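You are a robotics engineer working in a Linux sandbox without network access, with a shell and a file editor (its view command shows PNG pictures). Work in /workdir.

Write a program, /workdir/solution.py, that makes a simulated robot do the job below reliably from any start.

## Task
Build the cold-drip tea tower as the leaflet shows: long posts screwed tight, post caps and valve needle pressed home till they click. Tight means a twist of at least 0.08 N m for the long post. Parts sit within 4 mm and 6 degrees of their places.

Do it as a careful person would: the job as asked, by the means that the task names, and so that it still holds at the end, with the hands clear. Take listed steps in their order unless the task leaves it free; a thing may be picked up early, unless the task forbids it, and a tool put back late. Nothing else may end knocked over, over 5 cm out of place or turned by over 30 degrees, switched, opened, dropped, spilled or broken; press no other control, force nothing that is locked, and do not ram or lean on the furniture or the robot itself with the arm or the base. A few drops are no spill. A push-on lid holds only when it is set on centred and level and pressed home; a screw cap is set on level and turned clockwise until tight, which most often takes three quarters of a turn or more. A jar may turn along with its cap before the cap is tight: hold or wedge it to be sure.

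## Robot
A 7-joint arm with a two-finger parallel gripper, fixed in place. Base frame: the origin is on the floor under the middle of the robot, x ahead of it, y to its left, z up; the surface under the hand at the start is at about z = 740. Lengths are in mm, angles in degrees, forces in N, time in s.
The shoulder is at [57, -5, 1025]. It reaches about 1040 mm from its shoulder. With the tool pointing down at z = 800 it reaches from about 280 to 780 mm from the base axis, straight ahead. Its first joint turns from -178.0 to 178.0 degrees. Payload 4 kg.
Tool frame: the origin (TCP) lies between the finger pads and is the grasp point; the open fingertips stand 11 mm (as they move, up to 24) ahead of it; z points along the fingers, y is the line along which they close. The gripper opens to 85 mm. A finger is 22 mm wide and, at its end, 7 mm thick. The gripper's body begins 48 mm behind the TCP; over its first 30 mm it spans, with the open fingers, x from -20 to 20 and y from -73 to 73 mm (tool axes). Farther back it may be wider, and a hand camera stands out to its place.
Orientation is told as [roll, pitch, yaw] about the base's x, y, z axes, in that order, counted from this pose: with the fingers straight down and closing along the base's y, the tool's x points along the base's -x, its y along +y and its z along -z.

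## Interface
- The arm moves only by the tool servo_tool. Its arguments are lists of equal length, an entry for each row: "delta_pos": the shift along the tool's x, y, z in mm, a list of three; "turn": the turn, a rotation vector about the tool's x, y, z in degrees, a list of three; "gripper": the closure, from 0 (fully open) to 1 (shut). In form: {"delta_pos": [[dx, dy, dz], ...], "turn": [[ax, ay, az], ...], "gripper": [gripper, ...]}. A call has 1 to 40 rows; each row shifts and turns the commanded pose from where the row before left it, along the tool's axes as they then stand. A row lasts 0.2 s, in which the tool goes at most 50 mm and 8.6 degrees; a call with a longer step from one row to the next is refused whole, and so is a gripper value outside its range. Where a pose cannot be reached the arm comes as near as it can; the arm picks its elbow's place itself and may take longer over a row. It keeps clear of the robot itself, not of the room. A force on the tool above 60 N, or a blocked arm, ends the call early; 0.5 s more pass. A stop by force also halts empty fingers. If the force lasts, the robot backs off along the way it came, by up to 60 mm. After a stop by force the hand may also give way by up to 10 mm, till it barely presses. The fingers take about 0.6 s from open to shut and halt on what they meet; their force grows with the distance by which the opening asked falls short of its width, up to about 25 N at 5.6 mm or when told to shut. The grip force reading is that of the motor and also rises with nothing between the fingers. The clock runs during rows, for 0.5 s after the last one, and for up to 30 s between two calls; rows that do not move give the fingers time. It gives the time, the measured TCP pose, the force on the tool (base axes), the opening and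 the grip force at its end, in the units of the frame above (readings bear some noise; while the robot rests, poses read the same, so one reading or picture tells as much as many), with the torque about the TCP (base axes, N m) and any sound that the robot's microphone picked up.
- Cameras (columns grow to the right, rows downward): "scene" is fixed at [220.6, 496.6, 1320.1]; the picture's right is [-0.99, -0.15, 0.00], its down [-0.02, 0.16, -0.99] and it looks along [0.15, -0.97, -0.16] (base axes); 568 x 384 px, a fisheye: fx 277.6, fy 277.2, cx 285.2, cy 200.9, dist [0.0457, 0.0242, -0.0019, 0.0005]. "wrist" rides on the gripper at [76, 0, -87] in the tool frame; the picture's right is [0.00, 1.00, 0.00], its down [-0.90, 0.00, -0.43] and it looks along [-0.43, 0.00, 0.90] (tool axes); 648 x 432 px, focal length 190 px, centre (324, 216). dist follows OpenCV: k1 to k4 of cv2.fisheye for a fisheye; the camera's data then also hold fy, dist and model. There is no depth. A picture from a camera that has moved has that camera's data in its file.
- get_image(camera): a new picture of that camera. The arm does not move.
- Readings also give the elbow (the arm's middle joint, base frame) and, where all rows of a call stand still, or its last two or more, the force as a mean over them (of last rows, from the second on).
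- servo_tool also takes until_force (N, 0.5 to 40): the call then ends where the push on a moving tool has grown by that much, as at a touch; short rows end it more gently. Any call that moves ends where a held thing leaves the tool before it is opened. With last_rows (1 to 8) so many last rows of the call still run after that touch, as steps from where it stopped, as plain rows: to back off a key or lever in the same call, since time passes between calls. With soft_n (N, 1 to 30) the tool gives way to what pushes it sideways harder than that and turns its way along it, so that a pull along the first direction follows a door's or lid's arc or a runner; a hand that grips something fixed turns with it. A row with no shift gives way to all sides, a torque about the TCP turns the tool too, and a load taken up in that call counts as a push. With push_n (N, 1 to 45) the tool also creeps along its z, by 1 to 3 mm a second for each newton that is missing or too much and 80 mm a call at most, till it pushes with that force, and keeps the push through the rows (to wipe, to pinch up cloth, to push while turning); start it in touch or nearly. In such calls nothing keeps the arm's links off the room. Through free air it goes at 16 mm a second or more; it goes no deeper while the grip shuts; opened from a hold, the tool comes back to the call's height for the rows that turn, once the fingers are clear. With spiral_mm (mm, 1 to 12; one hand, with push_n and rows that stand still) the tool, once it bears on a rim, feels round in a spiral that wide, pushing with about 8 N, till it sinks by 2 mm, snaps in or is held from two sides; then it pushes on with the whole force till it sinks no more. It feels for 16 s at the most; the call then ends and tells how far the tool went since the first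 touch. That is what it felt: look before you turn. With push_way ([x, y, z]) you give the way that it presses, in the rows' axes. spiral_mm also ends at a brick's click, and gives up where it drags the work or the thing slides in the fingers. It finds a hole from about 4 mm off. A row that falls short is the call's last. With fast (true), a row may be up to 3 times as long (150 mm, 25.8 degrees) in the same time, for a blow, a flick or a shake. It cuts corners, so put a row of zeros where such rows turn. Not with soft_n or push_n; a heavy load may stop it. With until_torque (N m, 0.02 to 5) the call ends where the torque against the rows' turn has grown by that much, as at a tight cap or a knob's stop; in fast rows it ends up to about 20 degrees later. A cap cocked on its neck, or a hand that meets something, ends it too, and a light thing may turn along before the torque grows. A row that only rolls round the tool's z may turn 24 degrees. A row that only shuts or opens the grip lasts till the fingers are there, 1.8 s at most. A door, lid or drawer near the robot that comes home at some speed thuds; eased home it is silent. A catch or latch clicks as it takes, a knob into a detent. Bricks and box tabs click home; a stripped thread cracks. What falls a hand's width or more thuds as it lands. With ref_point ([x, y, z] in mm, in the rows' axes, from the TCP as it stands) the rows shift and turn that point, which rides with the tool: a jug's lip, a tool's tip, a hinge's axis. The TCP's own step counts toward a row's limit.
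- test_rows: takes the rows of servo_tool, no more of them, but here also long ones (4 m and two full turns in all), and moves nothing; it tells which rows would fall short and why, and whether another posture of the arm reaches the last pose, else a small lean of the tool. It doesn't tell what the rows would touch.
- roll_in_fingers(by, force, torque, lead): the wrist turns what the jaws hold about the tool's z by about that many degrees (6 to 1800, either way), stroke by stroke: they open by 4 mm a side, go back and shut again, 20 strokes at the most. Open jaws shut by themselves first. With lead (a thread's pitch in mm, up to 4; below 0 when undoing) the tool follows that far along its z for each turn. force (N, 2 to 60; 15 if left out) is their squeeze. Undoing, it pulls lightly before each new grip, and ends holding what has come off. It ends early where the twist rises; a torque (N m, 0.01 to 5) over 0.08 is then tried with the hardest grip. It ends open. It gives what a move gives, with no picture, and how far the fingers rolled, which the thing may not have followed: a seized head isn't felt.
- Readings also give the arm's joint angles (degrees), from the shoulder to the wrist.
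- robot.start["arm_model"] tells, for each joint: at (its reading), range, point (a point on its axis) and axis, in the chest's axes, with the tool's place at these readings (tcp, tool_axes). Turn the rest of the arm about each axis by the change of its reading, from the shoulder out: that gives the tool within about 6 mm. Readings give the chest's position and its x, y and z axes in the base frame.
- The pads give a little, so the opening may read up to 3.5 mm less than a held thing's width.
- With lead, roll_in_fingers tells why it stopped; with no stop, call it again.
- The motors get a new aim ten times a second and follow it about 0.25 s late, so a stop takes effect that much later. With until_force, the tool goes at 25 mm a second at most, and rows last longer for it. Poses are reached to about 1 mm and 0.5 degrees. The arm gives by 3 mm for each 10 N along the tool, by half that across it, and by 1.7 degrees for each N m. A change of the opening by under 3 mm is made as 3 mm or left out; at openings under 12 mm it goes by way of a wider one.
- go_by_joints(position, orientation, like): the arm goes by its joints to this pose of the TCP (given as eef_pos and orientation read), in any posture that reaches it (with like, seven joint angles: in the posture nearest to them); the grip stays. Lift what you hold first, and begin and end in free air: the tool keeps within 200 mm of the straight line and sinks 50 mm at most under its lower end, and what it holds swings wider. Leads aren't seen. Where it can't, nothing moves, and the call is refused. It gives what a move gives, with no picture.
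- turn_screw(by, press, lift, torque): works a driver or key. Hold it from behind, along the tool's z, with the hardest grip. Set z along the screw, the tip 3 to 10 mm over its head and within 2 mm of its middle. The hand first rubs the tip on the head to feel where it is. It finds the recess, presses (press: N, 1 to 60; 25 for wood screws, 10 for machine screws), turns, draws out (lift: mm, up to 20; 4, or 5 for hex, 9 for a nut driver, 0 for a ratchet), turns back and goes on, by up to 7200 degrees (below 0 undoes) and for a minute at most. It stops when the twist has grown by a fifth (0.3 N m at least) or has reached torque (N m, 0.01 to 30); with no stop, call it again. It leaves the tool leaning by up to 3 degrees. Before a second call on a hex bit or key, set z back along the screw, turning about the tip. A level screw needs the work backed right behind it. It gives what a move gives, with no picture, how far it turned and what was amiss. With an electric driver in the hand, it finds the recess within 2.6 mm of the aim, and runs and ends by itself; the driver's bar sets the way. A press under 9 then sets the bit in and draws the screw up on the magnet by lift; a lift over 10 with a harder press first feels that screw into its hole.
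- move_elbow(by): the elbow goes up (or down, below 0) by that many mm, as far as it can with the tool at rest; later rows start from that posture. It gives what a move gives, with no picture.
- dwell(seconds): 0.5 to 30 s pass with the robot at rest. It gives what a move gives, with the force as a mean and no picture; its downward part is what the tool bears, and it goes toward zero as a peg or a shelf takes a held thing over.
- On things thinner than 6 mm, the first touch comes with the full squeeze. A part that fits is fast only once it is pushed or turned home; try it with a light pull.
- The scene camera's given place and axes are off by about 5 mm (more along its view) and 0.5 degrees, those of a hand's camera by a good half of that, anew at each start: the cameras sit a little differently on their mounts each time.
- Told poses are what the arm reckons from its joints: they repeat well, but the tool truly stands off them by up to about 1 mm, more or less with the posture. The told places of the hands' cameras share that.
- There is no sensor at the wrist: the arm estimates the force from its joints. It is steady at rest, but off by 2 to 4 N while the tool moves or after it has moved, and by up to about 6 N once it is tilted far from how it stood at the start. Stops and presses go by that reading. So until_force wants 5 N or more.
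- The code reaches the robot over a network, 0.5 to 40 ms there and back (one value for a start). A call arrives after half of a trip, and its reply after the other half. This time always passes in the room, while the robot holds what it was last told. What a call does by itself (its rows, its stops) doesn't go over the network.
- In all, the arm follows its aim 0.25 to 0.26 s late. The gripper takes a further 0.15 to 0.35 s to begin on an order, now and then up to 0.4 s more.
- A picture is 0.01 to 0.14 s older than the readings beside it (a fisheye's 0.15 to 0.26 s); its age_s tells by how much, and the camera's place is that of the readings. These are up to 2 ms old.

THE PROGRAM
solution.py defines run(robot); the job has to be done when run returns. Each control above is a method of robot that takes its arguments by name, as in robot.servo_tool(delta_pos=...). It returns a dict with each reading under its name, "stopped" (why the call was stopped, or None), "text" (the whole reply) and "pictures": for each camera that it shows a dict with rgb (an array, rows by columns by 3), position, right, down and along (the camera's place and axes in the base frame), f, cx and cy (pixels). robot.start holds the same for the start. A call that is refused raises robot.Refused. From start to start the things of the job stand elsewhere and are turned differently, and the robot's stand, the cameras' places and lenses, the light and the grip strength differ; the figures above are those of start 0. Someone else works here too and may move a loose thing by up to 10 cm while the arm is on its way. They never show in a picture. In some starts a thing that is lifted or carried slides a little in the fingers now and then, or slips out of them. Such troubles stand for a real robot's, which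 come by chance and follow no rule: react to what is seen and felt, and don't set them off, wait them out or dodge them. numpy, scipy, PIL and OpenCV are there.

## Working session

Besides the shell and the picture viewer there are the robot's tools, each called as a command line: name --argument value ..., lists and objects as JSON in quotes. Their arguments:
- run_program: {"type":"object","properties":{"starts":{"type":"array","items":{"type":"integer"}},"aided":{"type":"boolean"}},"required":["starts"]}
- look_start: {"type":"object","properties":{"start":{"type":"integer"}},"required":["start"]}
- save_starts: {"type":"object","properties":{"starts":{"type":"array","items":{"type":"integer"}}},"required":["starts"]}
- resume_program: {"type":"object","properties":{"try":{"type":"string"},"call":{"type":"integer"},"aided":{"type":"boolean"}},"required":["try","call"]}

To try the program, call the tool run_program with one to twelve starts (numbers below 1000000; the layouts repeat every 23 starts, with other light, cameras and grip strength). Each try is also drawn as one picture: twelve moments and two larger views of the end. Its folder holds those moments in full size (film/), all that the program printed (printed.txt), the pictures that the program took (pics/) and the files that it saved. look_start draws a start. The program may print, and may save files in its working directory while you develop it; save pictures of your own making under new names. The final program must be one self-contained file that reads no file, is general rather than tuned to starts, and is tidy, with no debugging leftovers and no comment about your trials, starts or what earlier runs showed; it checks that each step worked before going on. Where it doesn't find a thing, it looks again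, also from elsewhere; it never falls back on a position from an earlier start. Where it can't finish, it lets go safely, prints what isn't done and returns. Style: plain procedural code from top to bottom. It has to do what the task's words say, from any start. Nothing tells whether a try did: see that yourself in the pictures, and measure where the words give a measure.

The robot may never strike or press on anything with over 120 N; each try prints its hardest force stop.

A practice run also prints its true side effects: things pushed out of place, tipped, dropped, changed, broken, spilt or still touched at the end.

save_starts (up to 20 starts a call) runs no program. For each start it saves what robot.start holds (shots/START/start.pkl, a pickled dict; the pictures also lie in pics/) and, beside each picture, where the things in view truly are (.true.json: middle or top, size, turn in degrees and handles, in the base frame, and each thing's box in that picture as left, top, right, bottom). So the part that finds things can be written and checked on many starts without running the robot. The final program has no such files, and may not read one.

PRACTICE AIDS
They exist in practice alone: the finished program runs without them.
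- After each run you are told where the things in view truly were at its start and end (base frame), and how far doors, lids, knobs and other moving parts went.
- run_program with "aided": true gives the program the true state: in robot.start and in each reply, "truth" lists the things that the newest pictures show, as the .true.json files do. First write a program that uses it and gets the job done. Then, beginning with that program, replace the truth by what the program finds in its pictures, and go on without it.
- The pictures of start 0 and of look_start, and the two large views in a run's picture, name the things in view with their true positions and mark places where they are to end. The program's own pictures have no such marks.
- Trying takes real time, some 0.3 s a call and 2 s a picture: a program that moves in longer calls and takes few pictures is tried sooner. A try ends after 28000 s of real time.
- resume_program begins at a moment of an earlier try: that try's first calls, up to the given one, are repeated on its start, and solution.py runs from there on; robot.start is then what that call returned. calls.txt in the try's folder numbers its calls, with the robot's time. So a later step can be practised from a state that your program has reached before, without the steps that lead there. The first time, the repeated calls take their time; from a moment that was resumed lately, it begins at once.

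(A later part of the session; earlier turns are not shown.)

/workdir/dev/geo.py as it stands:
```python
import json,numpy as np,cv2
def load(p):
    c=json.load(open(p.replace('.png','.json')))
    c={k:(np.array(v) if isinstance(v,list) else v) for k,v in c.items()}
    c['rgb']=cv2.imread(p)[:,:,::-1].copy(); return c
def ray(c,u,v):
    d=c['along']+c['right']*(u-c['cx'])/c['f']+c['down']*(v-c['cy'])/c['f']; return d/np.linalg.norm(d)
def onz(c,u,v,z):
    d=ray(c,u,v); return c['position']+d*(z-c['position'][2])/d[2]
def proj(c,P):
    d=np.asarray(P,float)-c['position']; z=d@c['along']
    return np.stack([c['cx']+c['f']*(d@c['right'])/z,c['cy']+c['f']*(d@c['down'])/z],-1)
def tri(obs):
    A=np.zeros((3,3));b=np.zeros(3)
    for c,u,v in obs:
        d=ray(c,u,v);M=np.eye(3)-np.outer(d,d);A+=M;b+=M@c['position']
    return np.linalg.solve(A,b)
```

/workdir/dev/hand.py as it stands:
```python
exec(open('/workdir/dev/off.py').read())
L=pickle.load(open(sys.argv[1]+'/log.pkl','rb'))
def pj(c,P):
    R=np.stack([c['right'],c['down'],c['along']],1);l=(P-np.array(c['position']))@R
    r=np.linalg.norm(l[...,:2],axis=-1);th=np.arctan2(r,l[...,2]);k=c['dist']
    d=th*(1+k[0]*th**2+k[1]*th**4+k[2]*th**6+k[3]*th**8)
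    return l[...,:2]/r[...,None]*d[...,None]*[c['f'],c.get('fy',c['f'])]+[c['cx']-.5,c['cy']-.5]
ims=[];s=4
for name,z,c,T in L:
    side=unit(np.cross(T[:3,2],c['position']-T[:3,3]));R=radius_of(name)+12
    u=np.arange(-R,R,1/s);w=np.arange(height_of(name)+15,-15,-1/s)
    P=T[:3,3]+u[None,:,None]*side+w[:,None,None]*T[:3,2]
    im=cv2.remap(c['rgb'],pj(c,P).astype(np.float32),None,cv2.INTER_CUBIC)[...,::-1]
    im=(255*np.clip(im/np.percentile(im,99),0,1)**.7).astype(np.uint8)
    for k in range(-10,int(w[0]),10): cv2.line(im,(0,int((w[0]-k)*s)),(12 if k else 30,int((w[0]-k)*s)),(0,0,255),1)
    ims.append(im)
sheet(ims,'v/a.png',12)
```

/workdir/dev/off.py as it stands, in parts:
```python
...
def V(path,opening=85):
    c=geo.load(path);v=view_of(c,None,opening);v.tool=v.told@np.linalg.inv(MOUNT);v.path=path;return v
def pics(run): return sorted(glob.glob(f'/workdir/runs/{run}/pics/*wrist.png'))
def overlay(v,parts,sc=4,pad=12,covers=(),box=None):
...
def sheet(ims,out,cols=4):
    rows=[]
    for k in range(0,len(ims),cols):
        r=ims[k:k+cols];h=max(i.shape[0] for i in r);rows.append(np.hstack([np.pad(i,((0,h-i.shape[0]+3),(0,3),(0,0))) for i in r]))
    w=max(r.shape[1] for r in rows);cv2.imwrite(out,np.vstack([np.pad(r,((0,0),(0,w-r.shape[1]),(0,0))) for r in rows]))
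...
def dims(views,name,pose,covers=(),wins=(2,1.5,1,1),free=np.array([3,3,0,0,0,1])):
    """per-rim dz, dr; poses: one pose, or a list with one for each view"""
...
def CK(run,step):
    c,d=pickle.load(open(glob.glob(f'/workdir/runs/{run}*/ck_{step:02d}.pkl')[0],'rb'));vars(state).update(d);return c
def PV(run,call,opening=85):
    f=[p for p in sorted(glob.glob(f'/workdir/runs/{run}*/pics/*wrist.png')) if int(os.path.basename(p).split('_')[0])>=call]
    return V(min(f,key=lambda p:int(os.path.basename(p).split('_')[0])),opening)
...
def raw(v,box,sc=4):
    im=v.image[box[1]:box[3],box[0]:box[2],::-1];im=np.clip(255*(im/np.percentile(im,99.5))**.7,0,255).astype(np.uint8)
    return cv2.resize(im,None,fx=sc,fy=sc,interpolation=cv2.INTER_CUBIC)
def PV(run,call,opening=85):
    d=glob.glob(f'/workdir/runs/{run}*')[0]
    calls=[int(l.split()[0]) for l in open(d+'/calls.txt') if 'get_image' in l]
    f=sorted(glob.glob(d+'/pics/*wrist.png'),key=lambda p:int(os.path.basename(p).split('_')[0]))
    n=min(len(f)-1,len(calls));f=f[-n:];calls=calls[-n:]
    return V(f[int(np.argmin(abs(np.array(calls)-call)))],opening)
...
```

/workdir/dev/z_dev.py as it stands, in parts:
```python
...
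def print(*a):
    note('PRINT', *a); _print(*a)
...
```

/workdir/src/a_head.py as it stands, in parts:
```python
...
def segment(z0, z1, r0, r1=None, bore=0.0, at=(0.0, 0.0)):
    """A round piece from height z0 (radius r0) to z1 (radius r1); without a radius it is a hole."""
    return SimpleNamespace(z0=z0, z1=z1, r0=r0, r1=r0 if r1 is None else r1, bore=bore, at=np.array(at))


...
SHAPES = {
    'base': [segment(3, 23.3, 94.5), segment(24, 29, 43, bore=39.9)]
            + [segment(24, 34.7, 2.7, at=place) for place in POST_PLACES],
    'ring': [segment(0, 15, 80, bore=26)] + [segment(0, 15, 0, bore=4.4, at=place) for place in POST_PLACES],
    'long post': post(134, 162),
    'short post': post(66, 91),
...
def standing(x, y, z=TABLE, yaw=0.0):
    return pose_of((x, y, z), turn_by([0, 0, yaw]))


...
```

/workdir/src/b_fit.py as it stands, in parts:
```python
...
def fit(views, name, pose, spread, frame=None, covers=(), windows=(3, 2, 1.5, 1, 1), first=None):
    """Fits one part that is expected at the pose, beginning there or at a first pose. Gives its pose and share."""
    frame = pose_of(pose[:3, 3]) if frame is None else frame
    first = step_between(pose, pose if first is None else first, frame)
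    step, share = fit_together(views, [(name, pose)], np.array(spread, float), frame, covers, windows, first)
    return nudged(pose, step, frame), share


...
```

```bash
cd /workdir && python dev/hand.py runs/022_start23 && cat runs/022_start23/log.txt | cut -c1-220
```

```text
[38] PRINT [ 220.2 -497.  1318.9] [0.09 1.   0.  ]
[38] STEP ice grid
[38]   way [ 532.83 -191.31  740.     -0.     -0.  ] merit 19.95 open 33 tilt 0.0 terms [-22.03 510.06 816.5    2.03   0.     0.  ]
[41]   hover [-0.39  0.56 -0.  ] 0.9
[44]   close [-0.39 -0.29 -0.  ] 0.81 off [ 0.01 -0.44 -0.31 -0.06 -0.16  0.05]
[45]   width 14.7
[45]   in hand [ 0.12  0.    0.3  -0.   -0.1   0.  ]
[49]   held [-0.15  0.07 -0.25 -0.1  -0.33 -0.  ] 0.83 free [ 0.48  0.07 -1.07 -0.14 -0.75 -0.  ] 0.83
[49] [11.3] [ -57.72  335.42 1322.19  -37.32  -12.34  -16.35]
[50] [50.01] [ -59.95  353.68 1260.19  -35.09  -11.7   -16.81]
[54]   held [ 0.09 -0.04 -0.16  0.03 -0.09  0.  ] 0.79 free [ 0.49 -0.04 -0.65  0.03 -0.33  0.  ] 0.77
[58]     at 5 [ 0.22  0.01  0.   -0.19 -0.02  0.3 ]
[59]     short 0.3 [ 0.79 -0.15] [0.5, -1.3, 2.6] [0.21, 0.33, 0.05]
[62] STEP lid
[62]   way [ 430.26 -258.91  740.     -0.      0.  ] merit 20.0 open 78 tilt 0.0 terms [-34.96 451.8  766.69  -0.04  -0.    -0.  ]
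[65]   hover [ 0.79  0.8  -0.  ] 0.75
[68]   close [ 0.23 -0.71 -0.  ] 0.51 off [ 0.81  0.68  0.46 -0.02  0.04  0.05]
[70]   width 58.9
[70]   in hand [ 0.4   0.    0.11 -0.    0.1   0.  ]
[74]   held [-1.51  0.04  0.33 -0.    0.39  0.  ] 0.66 free [-1.71  0.    0.34 -0.03  1.18  0.  ] 0.66
[74] [37.97] [ -59.53  350.11 1276.22  -35.52  -11.37  -15.92]
[75] [42.54] [ -59.79  352.35 1268.7   -35.26  -11.3   -15.98]
[79]   held [-0.22 -0.07  0.34 -0.    0.03  0.  ] 0.52 free [-0.53 -0.09  0.83 -0.   -0.52  0.  ] 0.51
[83]     at 5 [ 0.14  0.1   0.15 -0.02 -0.01 -0.1 ]
[85]     short -0.75 [0.24 0.1 ] [0.8, -1.9, 1.9] [0.34, 0.21, 0.07]
[88] STEP spreader
[88]   way [ 464.42 -361.55  740.     -0.      0.  ] merit 19.96 open 75 tilt 0.0 terms [-41.8  542.47 768.18   1.8   -0.    -0.  ]
[91]   hover [ 0.7   1.99 -0.  ] 0.71
[94]   close [ 0.72 -0.57 -0.  ] 0.7 off [ 0.3  -1.2  -1.12  0.26 -0.17 -0.32]
[96]   width 56.8
[96]   in hand [ 0.32  0.    0.52  0.   -0.1  -0.  ]
[100]   held [-0.86  0.08  0.09  0.06  0.11  0.  ] 0.75 free [-1.09  0.07  0.44  0.12 -0.14  0.  ] 0.72
[100] [38.11] [ -59.41  349.13 1277.55  -35.66  -11.74  -16.25]
[101] [42.68] [ -59.67  351.36 1270.04  -35.4   -11.66  -16.31]
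[105]   held [-0.2  -0.09  0.21  0.05  0.05  0.  ] 0.57 free [-0.74 -0.15  0.48  0.05  0.63  0.  ] 0.52
[109]     at 5 [ 0.37 -0.15  0.5  -0.11  0.01 -0.2 ]
[111]     short -0.2 [-0.37  0.08] [0.2, -0.3, -0.2] [0.11, 0.04, 0.18]
[114] STEP funnel
[114]   way [668.73  50.83 740.     0.    -0.  ] merit 19.99 open 72 tilt 0.0 terms [  4.77 610.85 763.53   0.23   0.     0.  ]
[117]   hover [ 1.93  1.9  -0.  ] 0.6
[120]   close [-0.12 -0.37 -0.  ] 0.92 off [ 0.61  0.33 -1.17 -0.06 -0.11  0.01]
[122]   width 52.0
[122]   in hand [-0.55  0.    0.67 -0.   -0.1   0.  ]
[126]   held [ 0.05  0.04  0.25  0.03 -0.09 -0.  ] 0.81 free [-0.31  0.05  0.7   0.05 -0.6   0.  ] 0.83
[126] [41.19] [ -59.55  350.24 1273.43  -35.51  -11.78  -16.46]
[127] [45.74] [ -59.81  352.47 1265.92  -35.26  -11.71  -16.52]
[131]   held [-0.02 -0.01  0.01 -0.04 -0.14 -0.  ] 0.87 free [-0.15 -0.02  0.17 -0.05 -0.37 -0.  ] 0.87
[135]     at 5 [ 0.29 -0.49  0.44  0.08  0.14  0.  ]
[137]     short -0.36 [-0.01 -0.58] [-2.3, -0.5, 1.8] [0.18, -0.11, 0.16]
[140] STEP filter
[140]   way [ 441.9  -527.36  740.      0.      0.  ] merit 19.65 open 26 tilt 0.0 terms [-54.09 651.12 824.    14.09  -0.    -0.  ]
[143]   hover [1.17 3.   0.  ] 0.85
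[146]   close [-0.26 -0.14  0.  ] 0.84 off [ 0.21 -1.2  -0.21  0.03  0.22 -0.16]
[148]   width 8.0
[148]   in hand [ 0.49  0.   -0.    0.    0.3  -0.  ]
[152]   held [-0.24  0.02 -0.3  -0.02 -0.4   0.  ] 0.75 free [ 0.77  0.06 -1.25 -0.03 -0.98 -0.  ] 0.75
[152] [5.81] [ -57.46  333.36 1328.86  -37.6   -12.28  -15.99]
[153] [49.23] [ -59.95  353.66 1259.81  -35.1   -11.57  -16.5 ]
[157]   held [ 0.24 -0.06 -0.11  0.02 -0.17  0.  ] 0.8 free [-2.28 -0.07 -2.79  0.    3.18  0.  ] 0.79
[161]     at 5 [ 0.33  0.39  0.3  -0.12  0.29  0.2 ]
[163]     short 0.41 [ 0.63 -0.81] [-1.3, -1.6, 0.8] [0.35, -0.13, -0.07]
[166] STEP short post
[166]   way [463.45 360.54 746.    -0.    -0.  ] merit -16.84 open 34 tilt 56.0 terms [ 40.81 527.44 804.82  34.19  31.47 -46.32]
[169]   hover [ 2.44  0.99 -0.  ] 0.72
[172]   close [-0.11 -0.02 -0.  ] 0.86 off [ 0.67 -0.44  1.49 -0.27 -0.16  0.05]
[174]   width 16.0
[174]   in hand [-1.2  -0.   -0.56  0.   -0.3   0.  ]
[179]   held [ 0.98  0.24  0.68  0.13 -0.1   0.  ] 0.73 free [ 0.87  0.22  0.99  0.22 -0.17  0.  ] 0.75
[179] [51.27] [ -57.55  334.45 1304.84  -37.52  -41.34  -53.72]
[180] [93.7] [ -60.58  359.7  1219.36  -34.5   -38.44  -55.82]
[185]   held [ 0.04 -0.08  0.09  0.07  0.13  0.  ] 0.86 free [-0.23 -0.09  0.47  0.11  0.1   0.  ] 0.84
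[189]     at 27.0 [ 0.14  0.23 -0.27  0.02 -0.    0.01]
[190]     short 24.63 [ 0.14 -0.17] [-0.7, -1.4, 1.2] [0.16, 0.02, 0.07]
[193] STEP long post
[193]   way [476.3  406.43 746.    -0.     0.  ] merit 18.01 open 34 tilt 0.0 terms [ 44.31 581.8  870.   -49.31  -0.    -0.  ]
[196]   faint long post 0.28
[196]   faint short post 0.12
[196] gone ['short post'] 0.43
[330] PRINT long post not found: short post
[330] STEP water glass
[330]   way [ 800.26 -290.25  740.      0.     -0.  ] merit 10.63 open 77.4 tilt 20.0 terms [-21.41 793.21 823.93   1.41   0.49 -19.99]
[333]   hover [ 1.17  1.42 -0.  ] 0.77
[336]   close [ 0.1  -0.24 -0.  ] 0.55 off [-0.04 -0.45 -0.49  0.06 -0.12  0.1 ]
[337]   width 58.9
[337]   in hand [-0.44  0.   -0.19 -0.   -0.    0.  ]
[341]   held [ 0.5   0.04 -0.24  0.28  0.34  0.  ] 0.55 free [ 0.58  0.05 -0.31  0.33  0.46  0.  ] 0.55
[341] [41.95] [ -57.36  332.78 1328.39  -37.75  -24.27  -30.94]
[342] [94.65] [ -60.51  358.83 1240.09  -34.6   -22.54  -32.23]
[346]   held [-0.05 -0.04  0.01  0.04  0.08  0.  ] 0.5 free [-0.07 -0.04  0.02  0.05  0.08  0.  ] 0.49
[350]     at 33.0 [ 0.66 -0.33  0.73 -0.31  0.19  0.18]
[353]     short 0.43 [ 0.65 -0.64] [0.5, -0.7, 1.5] [0.18, 0.22, 0.03]
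[356] STEP leaf glass
[356]   way [ 587.38 -521.87  740.     -0.     -0.  ] merit 14.0 open 77.4 tilt 10.0 terms [-44.7  741.04 817.45  -0.3   -0.05 -10.  ]
[359]   hover [ 1.13  2.21 -0.  ] 0.72
[362]   close [-0.01  0.13  0.  ] 0.6 off [-0.18 -0.5  -1.56 -0.2  -0.3   0.02]
[364]   width 58.9
[364]   in hand [-0.21 -0.    0.64 -0.   -0.2   0.  ]
[368]   held [-0.06 -0.04 -0.44  0.11  0.11  0.  ] 0.56 free [ 0.01 -0.04 -0.53  0.2   0.2   0.  ] 0.56
[368] [31.92] [ -57.64  334.71 1323.08  -37.44  -18.37  -23.84]
[369] [73.09] [ -60.06  354.64 1255.44  -35.01  -17.35  -24.59]
[373]   held [-0.15  0.    0.04  0.13 -0.3   0.  ] 0.54 free [-0.18  0.02  0.13  0.11 -0.59  0.  ] 0.55
[377]     at 33.0 [-0.02  0.57 -0.44  0.02 -0.03  0.11]
[380]     short 0.27 [ 0.37 -0.42] [0.0, -2.5, 4.1] [0.6, 0.21, 0.3]
[383] STEP ring
[383]   way [401.52 167.81 740.    -0.    -0.  ] merit 19.31 open 72 tilt 0.0 terms [ 19.05 353.   763.03 -27.52  -0.    -0.  ]
[386]   hover [0.06 0.02 0.  ] 0.92
[389]   close [-0.02 -0.02 -0.  ] 0.93 off [-0.37 -0.1  -0.85 -0.   -0.24  0.09]
[391]   width 53.1
[391]   in hand [-0.74  0.    0.77 -0.   -0.2  -0.  ]
[395]   held [-0.04  0.22 -0.08 -0.19 -0.35  0.05] 0.2 free [ 0.64  2.51  0.17  0.06 -0.14 -0.17] 0.84
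[395] [45.6] [ -66.87  323.32 1272.88  -28.19   -9.69  -17.95]
[396] [50.12] [ -67.1   325.74 1265.37  -27.97   -9.61  -17.99]
[400]   held [-0.16  0.14  0.01  0.05  0.1   0.2 ] 0.88 free [-0.22  0.15  0.02  0.06  0.12  0.27] 0.87
[404]     at 5 [-0.45 -0.09 -0.19  0.2  -0.09 -0.24]
[406]     short 0.01 [0.05 0.21] [-0.8, -0.4, 1.1] [-0.08, 0.12, 0.2]
```

View /workdir/v/a.png

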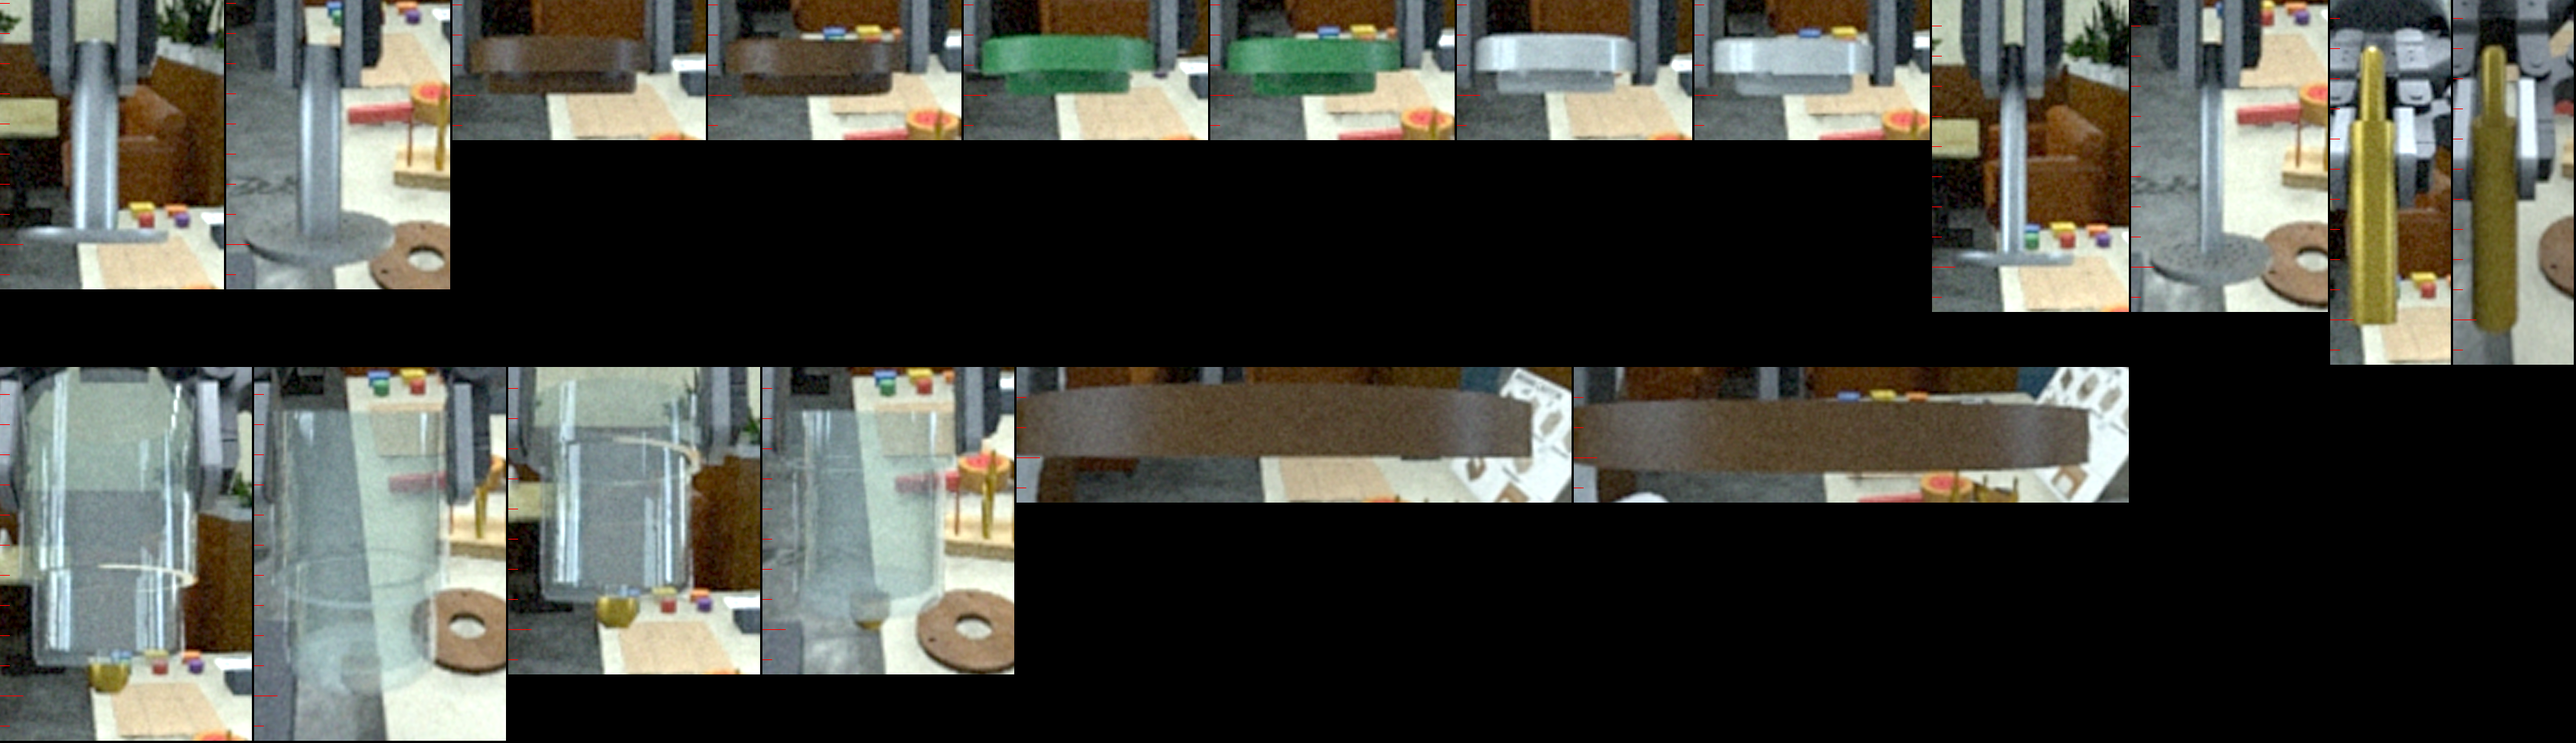

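```bash
cd /workdir && python - <<'E'
import cv2,numpy as np
im=cv2.imread('v/a.png');print(im.shape)
k=3416/2576
def c(x0,y0,x1,y1,s=2.5): return cv2.resize(im[int(y0*k):int(y1*k),int(x0*k):int(x1*k)],None,fx=s,fy=s,interpolation=cv2.INTER_CUBIC)
rows=[[c(0,190,226,290),c(1930,212,2130,312)],[c(452,10,706,120),c(962,10,1210,120)],[c(1455,10,1692,120),c(0,620,250,730)]]
R=[np.hstack([np.pad(i,((0,max(j.shape[0] for j in r)-i.shape[0]),(0,4),(0,0))) for i in r]) for r in rows]
w=max(r.shape[1] for r in R);cv2.imwrite('v/b.png',np.vstack([np.pad(r,((0,4),(0,w-r.shape[1]),(0,0))) for r in R]))
E
```

```text
(986, 3416, 3)
```

View /workdir/v/b.png

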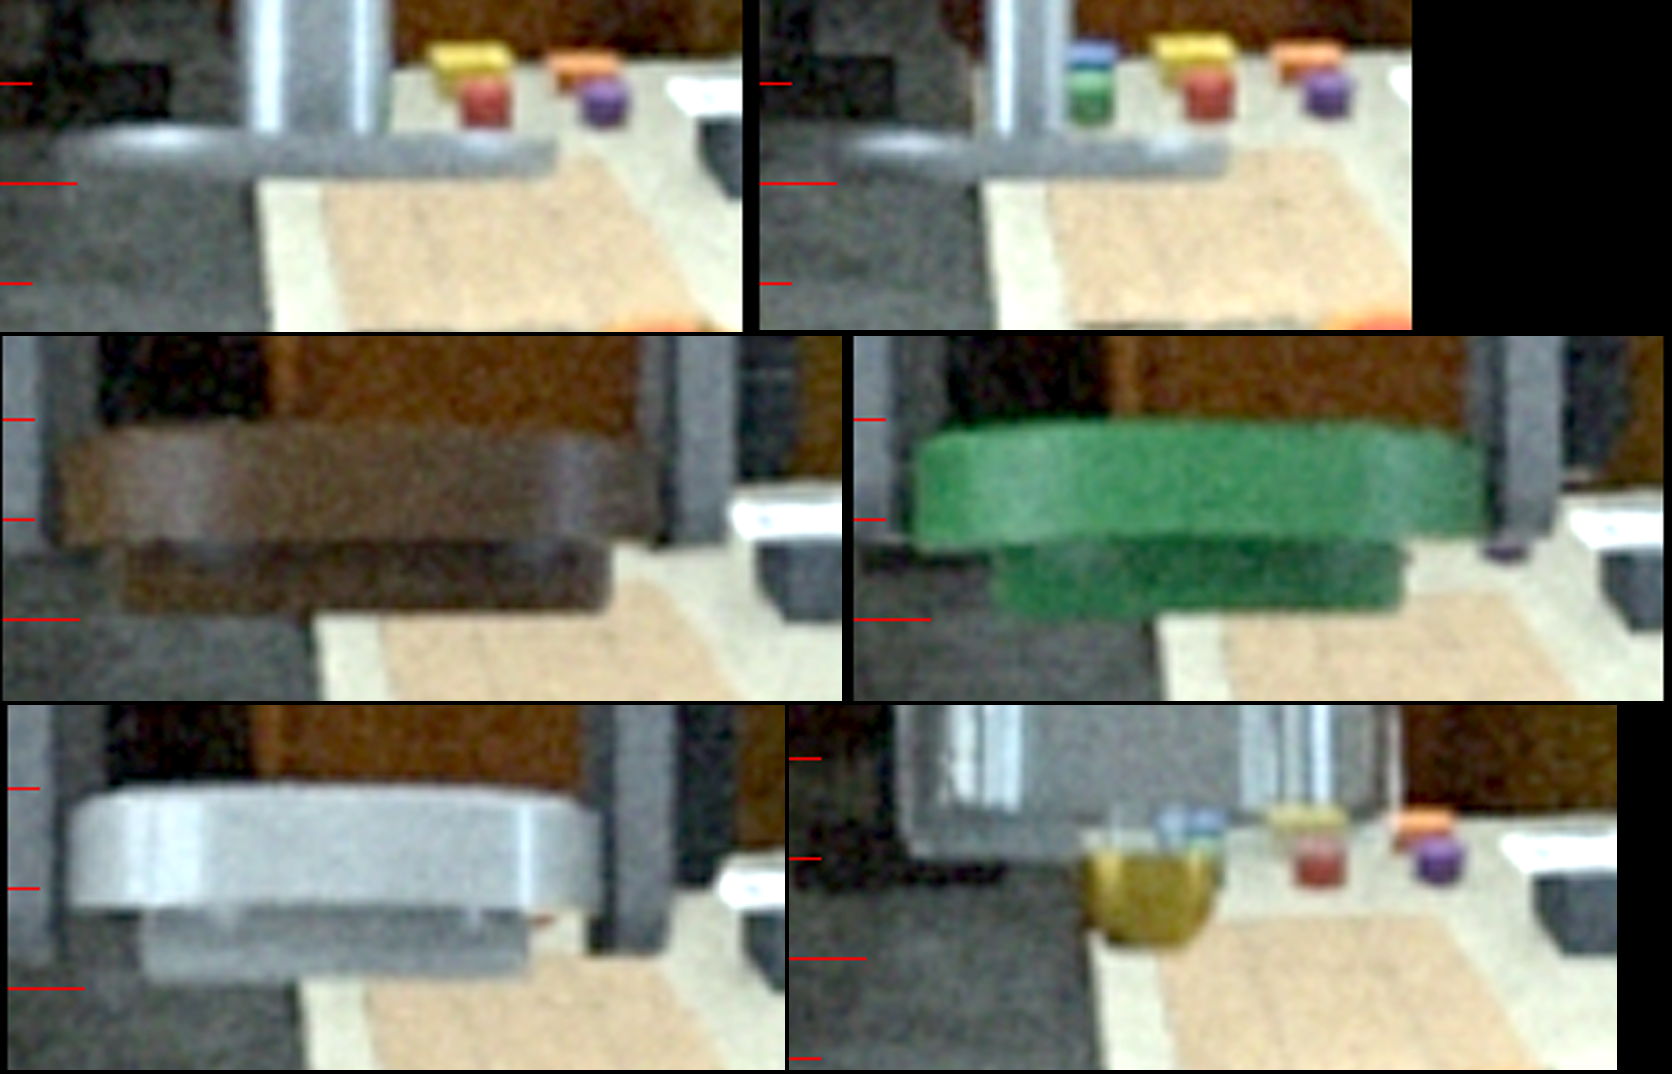

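```bash
cd /workdir && cat > dev/q.py <<'E'
exec(open('/workdir/dev/off.py').read())
CK('017_start23',0)
run='022_start23'
SHAPES['funnel']=[segment(0, 7, 19.4), segment(7, 17, 26.9)]
SHAPES['spreader']=[segment(0, 7, 20.5), segment(7, 17, 28.5, bore=8.9)]
SHAPES['lid']=[segment(0, 7, 24.8), segment(7, 17, 30, bore=8.4)]
SHAPES['filter'][0]=segment(0,4,20.4);SHAPES['filter'][1].z0=4
SHAPES['ice grid'][0]=segment(0,4,25);SHAPES['ice grid'][1].z0=4
ims=[]
for name,cs,op,xy in (('ice grid',(41,44,49),33,(532,-191)),('lid',(65,68,74),78,(431,-258.8)),('spreader',(91,94,100),75,(465.8,-360)),('funnel',(117,120,126),72,(670.5,52.4)),('filter',(143,146,152),26,(442.8,-524.5))):
    vs=[PV(run,c,op) for c in cs[:2]]
    p=standing(*xy)
    p,_=fit(vs,name,p,[3,3,0,0,0,0])
    dims(vs,name,p,free=np.array([3,3,0,0,0,0]))
    for v in vs:
        q,sh=fit([v],name,p,[3,3,0,0,0,0]);print('   single',(q-p)[:3,3],sh)
        ims.append(overlay(v,[(name,p)],sc=420))
sheet(ims,'v/a.png',4)
E
python dev/q.py
```

```text
ice grid [ 532.42 -191.08  740.      0.     -0.      0.  ]
   ('limb', 4, 7.4) n 90 good 0.66 z 4.00 r 7.42 sd [1.28 0.08]
   ('rim', 0, 25) n 135 good 0.77 z 3.12 r 24.93 sd [0.56 0.11]
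   ('rim', 4, 7.4) n 55 good 0.54 z 3.76 r 7.34 sd [0.66 0.2 ]
   ('rim', 4, 25) n 269 good 0.79 z 3.82 r 25.08 sd [0.17 0.05]
   ('rim', 64.5, 4.5) n 33 good 0.65 z 65.98 r 4.40 sd [0.41 0.23]
   ('rim', 64.5, 7.4) n 91 good 0.37 z 64.71 r 7.25 sd [0.32 0.13]
   ('rim', 66, 4.5) n 62 good 0.71 z 66.00 r 4.42 sd [0.15 0.08]
   ('rim', 66, 6.5) n 90 good 0.67 z 66.09 r 6.49 sd [0.13 0.07]
   single [0.22 0.25 0.  ] 0.9114583333333334
   single [-0.07 -0.09  0.  ] 0.8004385324920867
lid [ 431.26 -258.4   740.     -0.     -0.     -0.  ]
   ('limb', 7, 30) n 32 good 0.69 z 7.00 r 30.25 sd [1.28 0.17]
   ('rim', 7, 8.4) n 42 good 0.54 z 6.26 r 8.05 sd [1.04 0.37]
   ('rim', 7, 30) n 128 good 0.43 z 7.74 r 29.82 sd [0.95 0.15]
   ('rim', 17, 8.4) n 88 good 0.88 z 17.79 r 8.34 sd [0.35 0.1 ]
   ('rim', 17, 30) n 318 good 0.67 z 16.24 r 30.28 sd [0.26 0.08]
   single [-0.02  0.01  0.  ] 0.7937640518690514
   single [-0.02  0.01  0.  ] 0.7937640518690514
spreader [ 465.47 -359.66  740.     -0.     -0.     -0.  ]
   ('limb', 7, 28.5) n 32 good 0.52 z 7.00 r 28.64 sd [1.28 0.19]
   ('rim', 7, 8.9) n 46 good 0.17 z 7.65 r 9.58 sd [1.23 0.35]
   ('rim', 7, 28.5) n 126 good 0.27 z 6.92 r 28.50 sd [1.07 0.17]
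   ('rim', 17, 8.9) n 94 good 0.73 z 16.67 r 8.70 sd [0.34 0.1 ]
   ('rim', 17, 28.5) n 302 good 0.64 z 17.11 r 28.07 sd [0.2  0.06]
   single [-0. -0. -0.] 0.75
   single [-0. -0. -0.] 0.75
funnel [670.95  52.79 740.     0.    -0.     0.  ]
   ('limb', 7, 26.9) n 16 good 0.51 z 7.00 r 26.60 sd [1.28 0.27]
   ('rim', 7, 26.9) n 59 good 0.56 z 8.77 r 25.33 sd [1.09 0.21]
   ('rim', 17, 26.9) n 142 good 0.78 z 16.25 r 26.59 sd [0.3  0.08]
   single [ 0.  0. -0.] 0.0
   single [ 0. -0. -0.] 0.6330275229357798
filter [ 442.8 -524.5  740.     0.     0.     0. ]
   single [0. 0. 0.] 0.0
   single [0. 0. 0.] 0.0
```

```bash
cd /workdir && cat > dev/q.py <<'E'
exec(open('/workdir/dev/off.py').read())
CK('017_start23',0)
run='022_start23'
SHAPES['funnel']=[segment(0, 7, 19.4), segment(7, 17, 26.9)]
SHAPES['spreader']=[segment(0, 7, 20.5), segment(7, 17, 28.5, bore=8.9)]
SHAPES['lid']=[segment(0, 7, 24.8), segment(7, 17, 30, bore=8.4)]
SHAPES['filter'][0]=segment(0,4,20.4);SHAPES['filter'][1].z0=4
SHAPES['ice grid'][0]=segment(0,4,25);SHAPES['ice grid'][1].z0=4
ims=[]
allv=[V(p) for p in pics(run)]
for name,op,xy in (('ice grid',33,(532,-191)),('lid',78,(431,-258.8)),('spreader',75,(465.8,-360)),('funnel',72,(670.5,52.4)),('filter',26,(442.8,-524.5))):
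    vs=[v for v in allv if np.linalg.norm(v.tool[:2,3]-xy)<6][:2]
    for v in vs:v.opening=op
    p=standing(*xy)
    p,_=fit(vs,name,p,[3,3,0,0,0,0])
    dims(vs,name,p,free=np.array([3,3,0,0,0,0]))
    for v in vs:
        q,sh=fit([v],name,p,[3,3,0,0,0,0]);print('   single',v.tool[2,3],(q-p)[:3,3],sh)
        ims.append(overlay(v,[(name,p)],sc=420))
sheet(ims,'v/a.png',4)
E
python dev/q.py
```

```text
ice grid [ 532.42 -191.08  740.      0.     -0.      0.  ]
   ('limb', 4, 7.4) n 90 good 0.66 z 4.00 r 7.42 sd [1.28 0.08]
   ('rim', 0, 25) n 135 good 0.77 z 3.12 r 24.93 sd [0.56 0.11]
   ('rim', 4, 7.4) n 55 good 0.54 z 3.76 r 7.34 sd [0.66 0.2 ]
   ('rim', 4, 25) n 269 good 0.79 z 3.82 r 25.08 sd [0.17 0.05]
   ('rim', 64.5, 4.5) n 33 good 0.65 z 65.98 r 4.40 sd [0.41 0.23]
   ('rim', 64.5, 7.4) n 91 good 0.37 z 64.71 r 7.25 sd [0.32 0.13]
   ('rim', 66, 4.5) n 62 good 0.71 z 66.00 r 4.42 sd [0.15 0.08]
   ('rim', 66, 6.5) n 90 good 0.67 z 66.09 r 6.49 sd [0.13 0.07]
   single 878.3985756718936 [0.22 0.25 0.  ] 0.9114583333333334
   single 816.1881644425047 [-0.07 -0.09  0.  ] 0.8004385324920867
lid [ 431.13 -258.61  740.     -0.     -0.      0.  ]
   ('limb', 7, 30) n 46 good 0.40 z 7.00 r 30.08 sd [1.28 0.14]
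   ('rim', 7, 8.4) n 52 good 0.16 z 6.51 r 8.14 sd [1.11 0.43]
   ('rim', 7, 30) n 129 good 0.31 z 7.66 r 30.04 sd [0.78 0.13]
   ('rim', 17, 8.4) n 123 good 0.77 z 17.32 r 8.35 sd [0.11 0.06]
   ('rim', 17, 30) n 319 good 0.49 z 16.14 r 29.97 sd [0.11 0.07]
   single 877.7696264916963 [0.14 0.2  0.  ] 0.8016703635947661
   single 767.1484242578707 [-0.16 -0.06 -0.  ] 0.3943251280028692
spreader [ 465.76 -360.08  740.     -0.     -0.     -0.  ]
   ('limb', 7, 28.5) n 46 good 0.37 z 7.00 r 28.58 sd [1.28 0.12]
   ('rim', 7, 8.9) n 56 good 0.07 z 7.18 r 9.19 sd [1.22 0.43]
   ('rim', 7, 28.5) n 129 good 0.34 z 7.63 r 28.59 sd [0.47 0.11]
   ('rim', 17, 8.9) n 130 good 0.85 z 17.19 r 8.80 sd [0.1  0.05]
   ('rim', 17, 28.5) n 311 good 0.53 z 16.23 r 28.38 sd [0.09 0.05]
   single 877.5647124431157 [-0.29  0.42 -0.  ] 0.7432432432432432
   single 767.071395284957 [ 0.07 -0.07 -0.  ] 0.5554374229024732
funnel [670.87  52.41 740.    -0.    -0.    -0.  ]
   ('limb', 7, 26.9) n 48 good 0.67 z 7.00 r 26.74 sd [1.28 0.08]
   ('rim', 7, 26.9) n 126 good 0.51 z 7.29 r 26.75 sd [0.31 0.11]
   ('rim', 17, 26.9) n 302 good 0.57 z 16.81 r 26.85 sd [0.07 0.04]
   single 879.3202514768664 [ 0.08  0.38 -0.  ] 0.6296296296296297
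   single 762.3530101799229 [-0.   -0.03 -0.  ] 0.9054637025539423
filter [ 443.21 -524.78  740.      0.     -0.     -0.  ]
   ('limb', 4, 3.9) n 102 good 0.78 z 4.00 r 3.91 sd [1.28 0.07]
   ('rim', 0, 20.4) n 129 good 0.87 z 3.37 r 20.59 sd [0.54 0.12]
   ('rim', 4, 3.9) n 31 good 0.88 z 4.05 r 3.86 sd [0.68 0.2 ]
   ('rim', 4, 20.4) n 261 good 0.85 z 3.90 r 20.73 sd [0.17 0.05]
   ('rim', 72.5, 3.9) n 54 good 0.30 z 72.16 r 3.89 sd [0.33 0.15]
   ('rim', 73.5, 3) n 40 good 0.83 z 74.24 r 2.47 sd [0.18 0.1 ]
   single 877.9100639262859 [0.1  0.14 0.  ] 0.8893539463851975
   single 823.7892494026879 [-0.08 -0.03  0.  ] 0.8087431693989071
```

View /workdir/v/a.png

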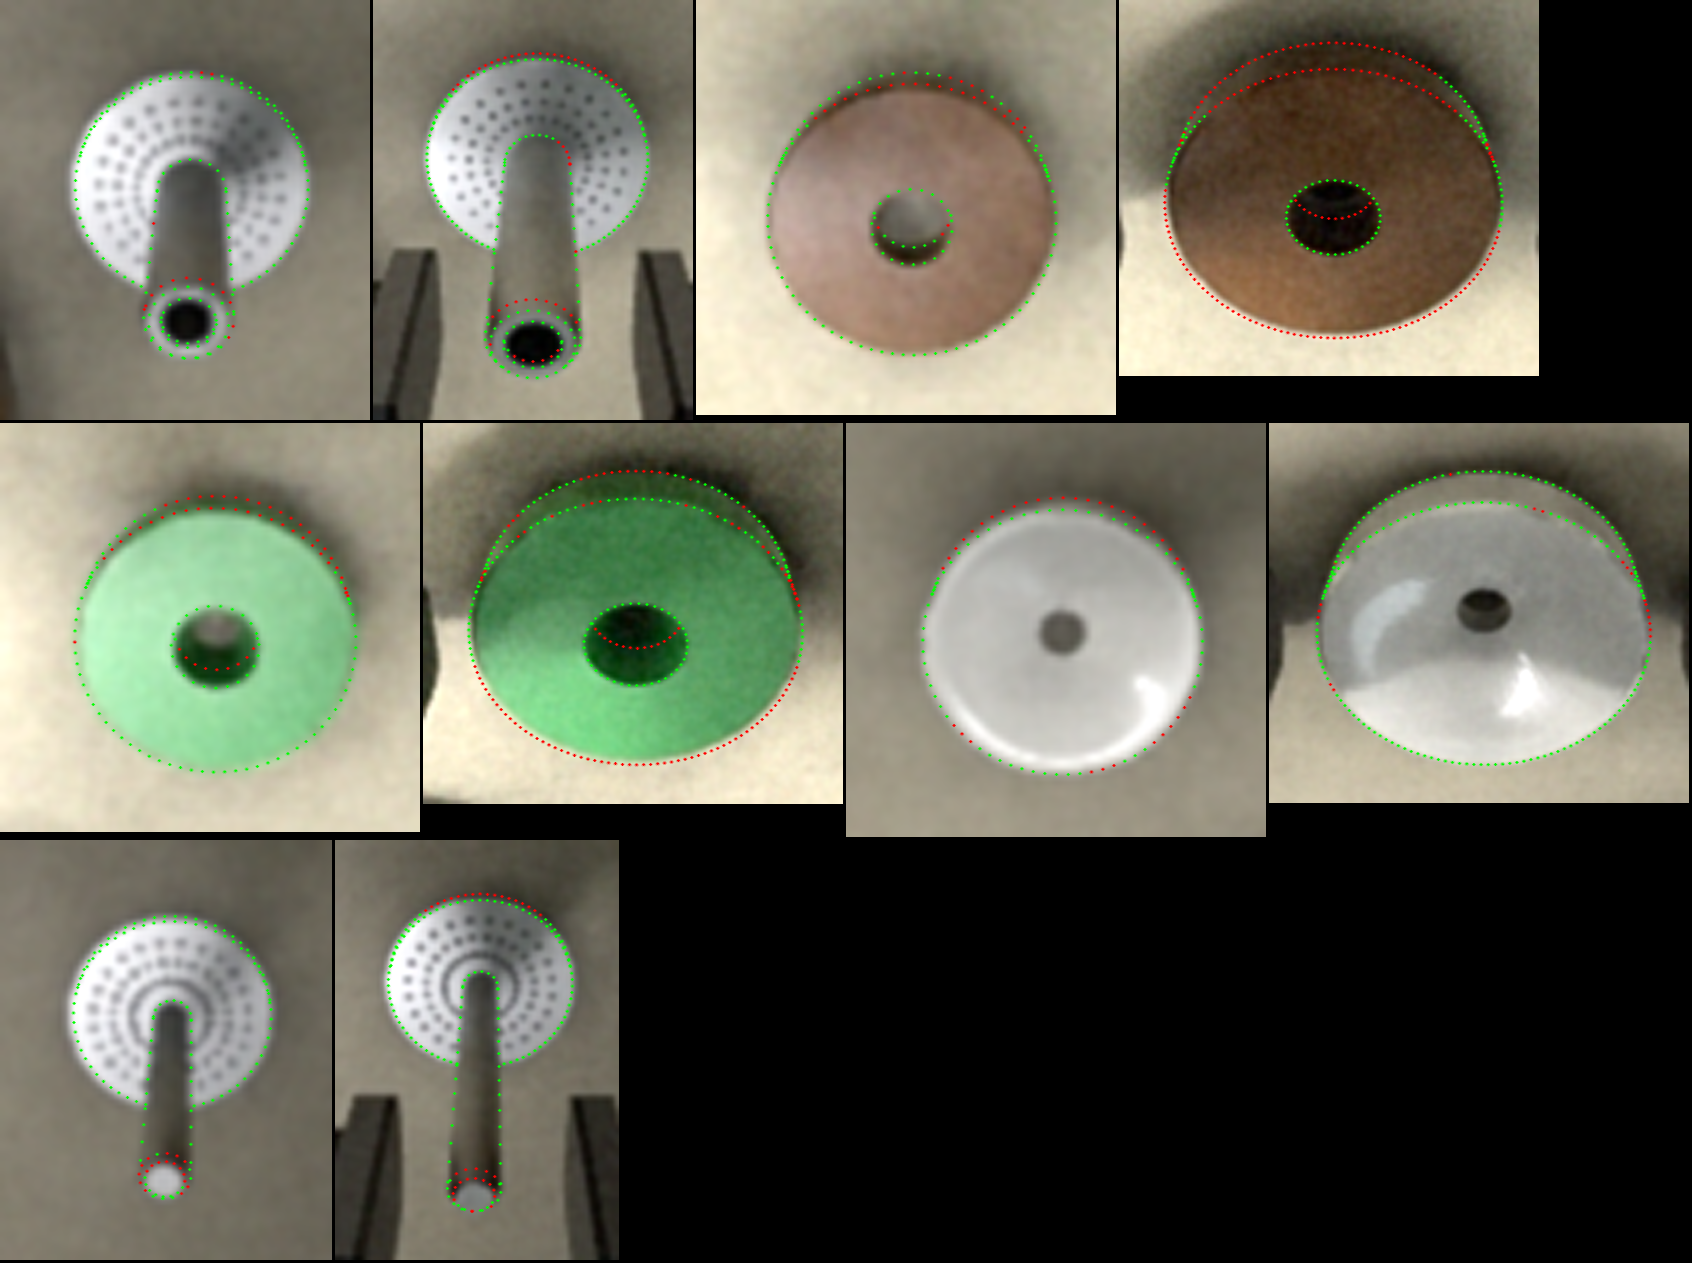

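```bash
cd /workdir && grep -A16 -E "STEP (5|12) " runs/017_start27/log.txt | cut -c1-200; ls runs/022_start23 | head; ls runs/022_start23/pics | tail -12
```

```text
calls.txt
film
film.png
log.pkl
log.txt
pics
printed.txt
solution.py
446_wrist.json
446_wrist.png
450_wrist.json
450_wrist.png
456_wrist.json
456_wrist.png
458_scene.json
458_scene.png
460_scene.json
460_scene.png
463_wrist.json
463_wrist.pnggrep: runs/017_start27/log.txt: No such file or directory
```

```bash
cd /workdir && grep -A16 -E "STEP (5|12) " runs/017_start27/printed.txt | cut -c1-200; cat > dev/q.py <<'E'
exec(open('/workdir/dev/off.py').read())
CK('017_start23',0)
run='022_start23'
ims=[]
for p,op in zip(pics(run)[-4:],(72,72,53,53)):
    v=V(p,op);ims.append(raw(v,(120,60,530,432),1.8))
sheet(ims,'v/a.png',2)
E
python dev/q.py
```

```text
[155] STEP 5 ring
[155]   way [398.47 239.41 740.    -0.    -0.  ] merit 19.01 open 72 tilt 0.0 terms [ 29.74 379.39 763.03 -39.76  -0.    -0.  ]
[158]   hover [0.79 2.23 0.  ] 0.91
[161]   close [0.5  0.04 0.  ] 0.59 off [ 0.79  0.43 -0.61 -0.25 -0.06  0.21]
[163]   width 53.2
[163]   in hand [-0.24 -0.    0.37 -0.    0.    0.  ]
[167]   held [0.19 0.9  0.78 0.42 0.34 0.5 ] 0.41 free [ 0.08  1.31  2.08 -0.4  -0.05  0.16] 0.94
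[167]   tower [ 0.12 -0.63 -0.11 -0.01  0.   -0.42] 0.95
[168]     at 34 [ 0.5  -0.09 -0.42 -0.44  0.29 -0.01]
[169]     at 30 [ 0.19  0.1  -0.82 -0.44  0.29 -0.01]
[172]     short 0.53 [0.51 0.61] [-0.8, 0.4, 0.7] [-0.03, -0.15, -0.04]
[176]   tower [-0.12  0.64  0.21 -0.23 -0.07  0.29] 0.81
[176]   seated [ 0.12 -0.44  0.26 -0.04  0.12  0.14] 0.87 tight [ 0.09 -0.35] 0.87 off seat [ 0.71 -0.38]
[176] STEP 6 leaf glass
[176]   way [ 561.89 -311.97  763.61  -53.79   18.72] merit -0.7 open 77.4 tilt 20.0 terms [-33.76 515.38 774.12  14.57  16.03 -61.65]
[179]   hover [-0.19  2.05  0.  ] 0.61
[182]   close [ 0.01  0.57 -0.  ] 0.46 off [ 0.8  -0.17 -0.18  0.78  0.05 -0.12]
--
[299] STEP 12 ring
[299]   way [600.34 238.97 740.     0.     0.  ] merit 19.45 open 72 tilt 0.0 terms [ 19.18 608.31 763.03  21.97  -0.     0.  ]
[302]   hover [0.68 1.85 0.  ] 0.92
[305]   close [0.42 0.39 0.  ] 0.65 off [ 0.92  0.42 -1.41  0.13  0.02 -0.08]
[307]   width 53.2
[307]   in hand [ 0.06  0.    0.57 -0.    0.2  -0.  ]
[311]   held [-0.04  1.24 -0.83 -0.13 -0.19 -0.01] 0.93 free [-0.06  1.27 -0.92 -0.17 -0.18  0.01] 0.93
[311]   tower [-0.39 -0.22 -0.14 -0.08 -0.07 -0.  ] 0.83
[312]     at 31 [-0.42 -0.26  0.68 -0.04  0.32 -0.29]
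[313]     at 27 [-0.53 -0.56 -0.62 -0.04  0.32 -0.29]
[316]     short 0.25 [-0.04 -0.04] [0.6, 0.1, 0.6] [0.09, -0.09, 0.03]
[320]   tower [-0.08  0.15 -0.59  0.06 -0.04 -0.61] 0.64
[320]   seated [ 0.4   0.06  1.03 -0.04  0.03  0.53] 0.96 tight [0.42 0.26] 0.73 off seat [0.45 0.05]
[320] STEP 13 cap
[320]   way [316.96  69.   740.     0.    -0.  ] merit 12.04 open 37 tilt 0.0 terms [ 15.03 266.06 767.5   29.97   0.     0.  ]
[323]   hover [ 0.07 -0.19 -0.  ] 1.0
[326]   close [ 0.32  0.19 -0.  ] 0.84 off [ 0.3   0.43 -0.48 -0.08 -0.28 -0.1 ]
```

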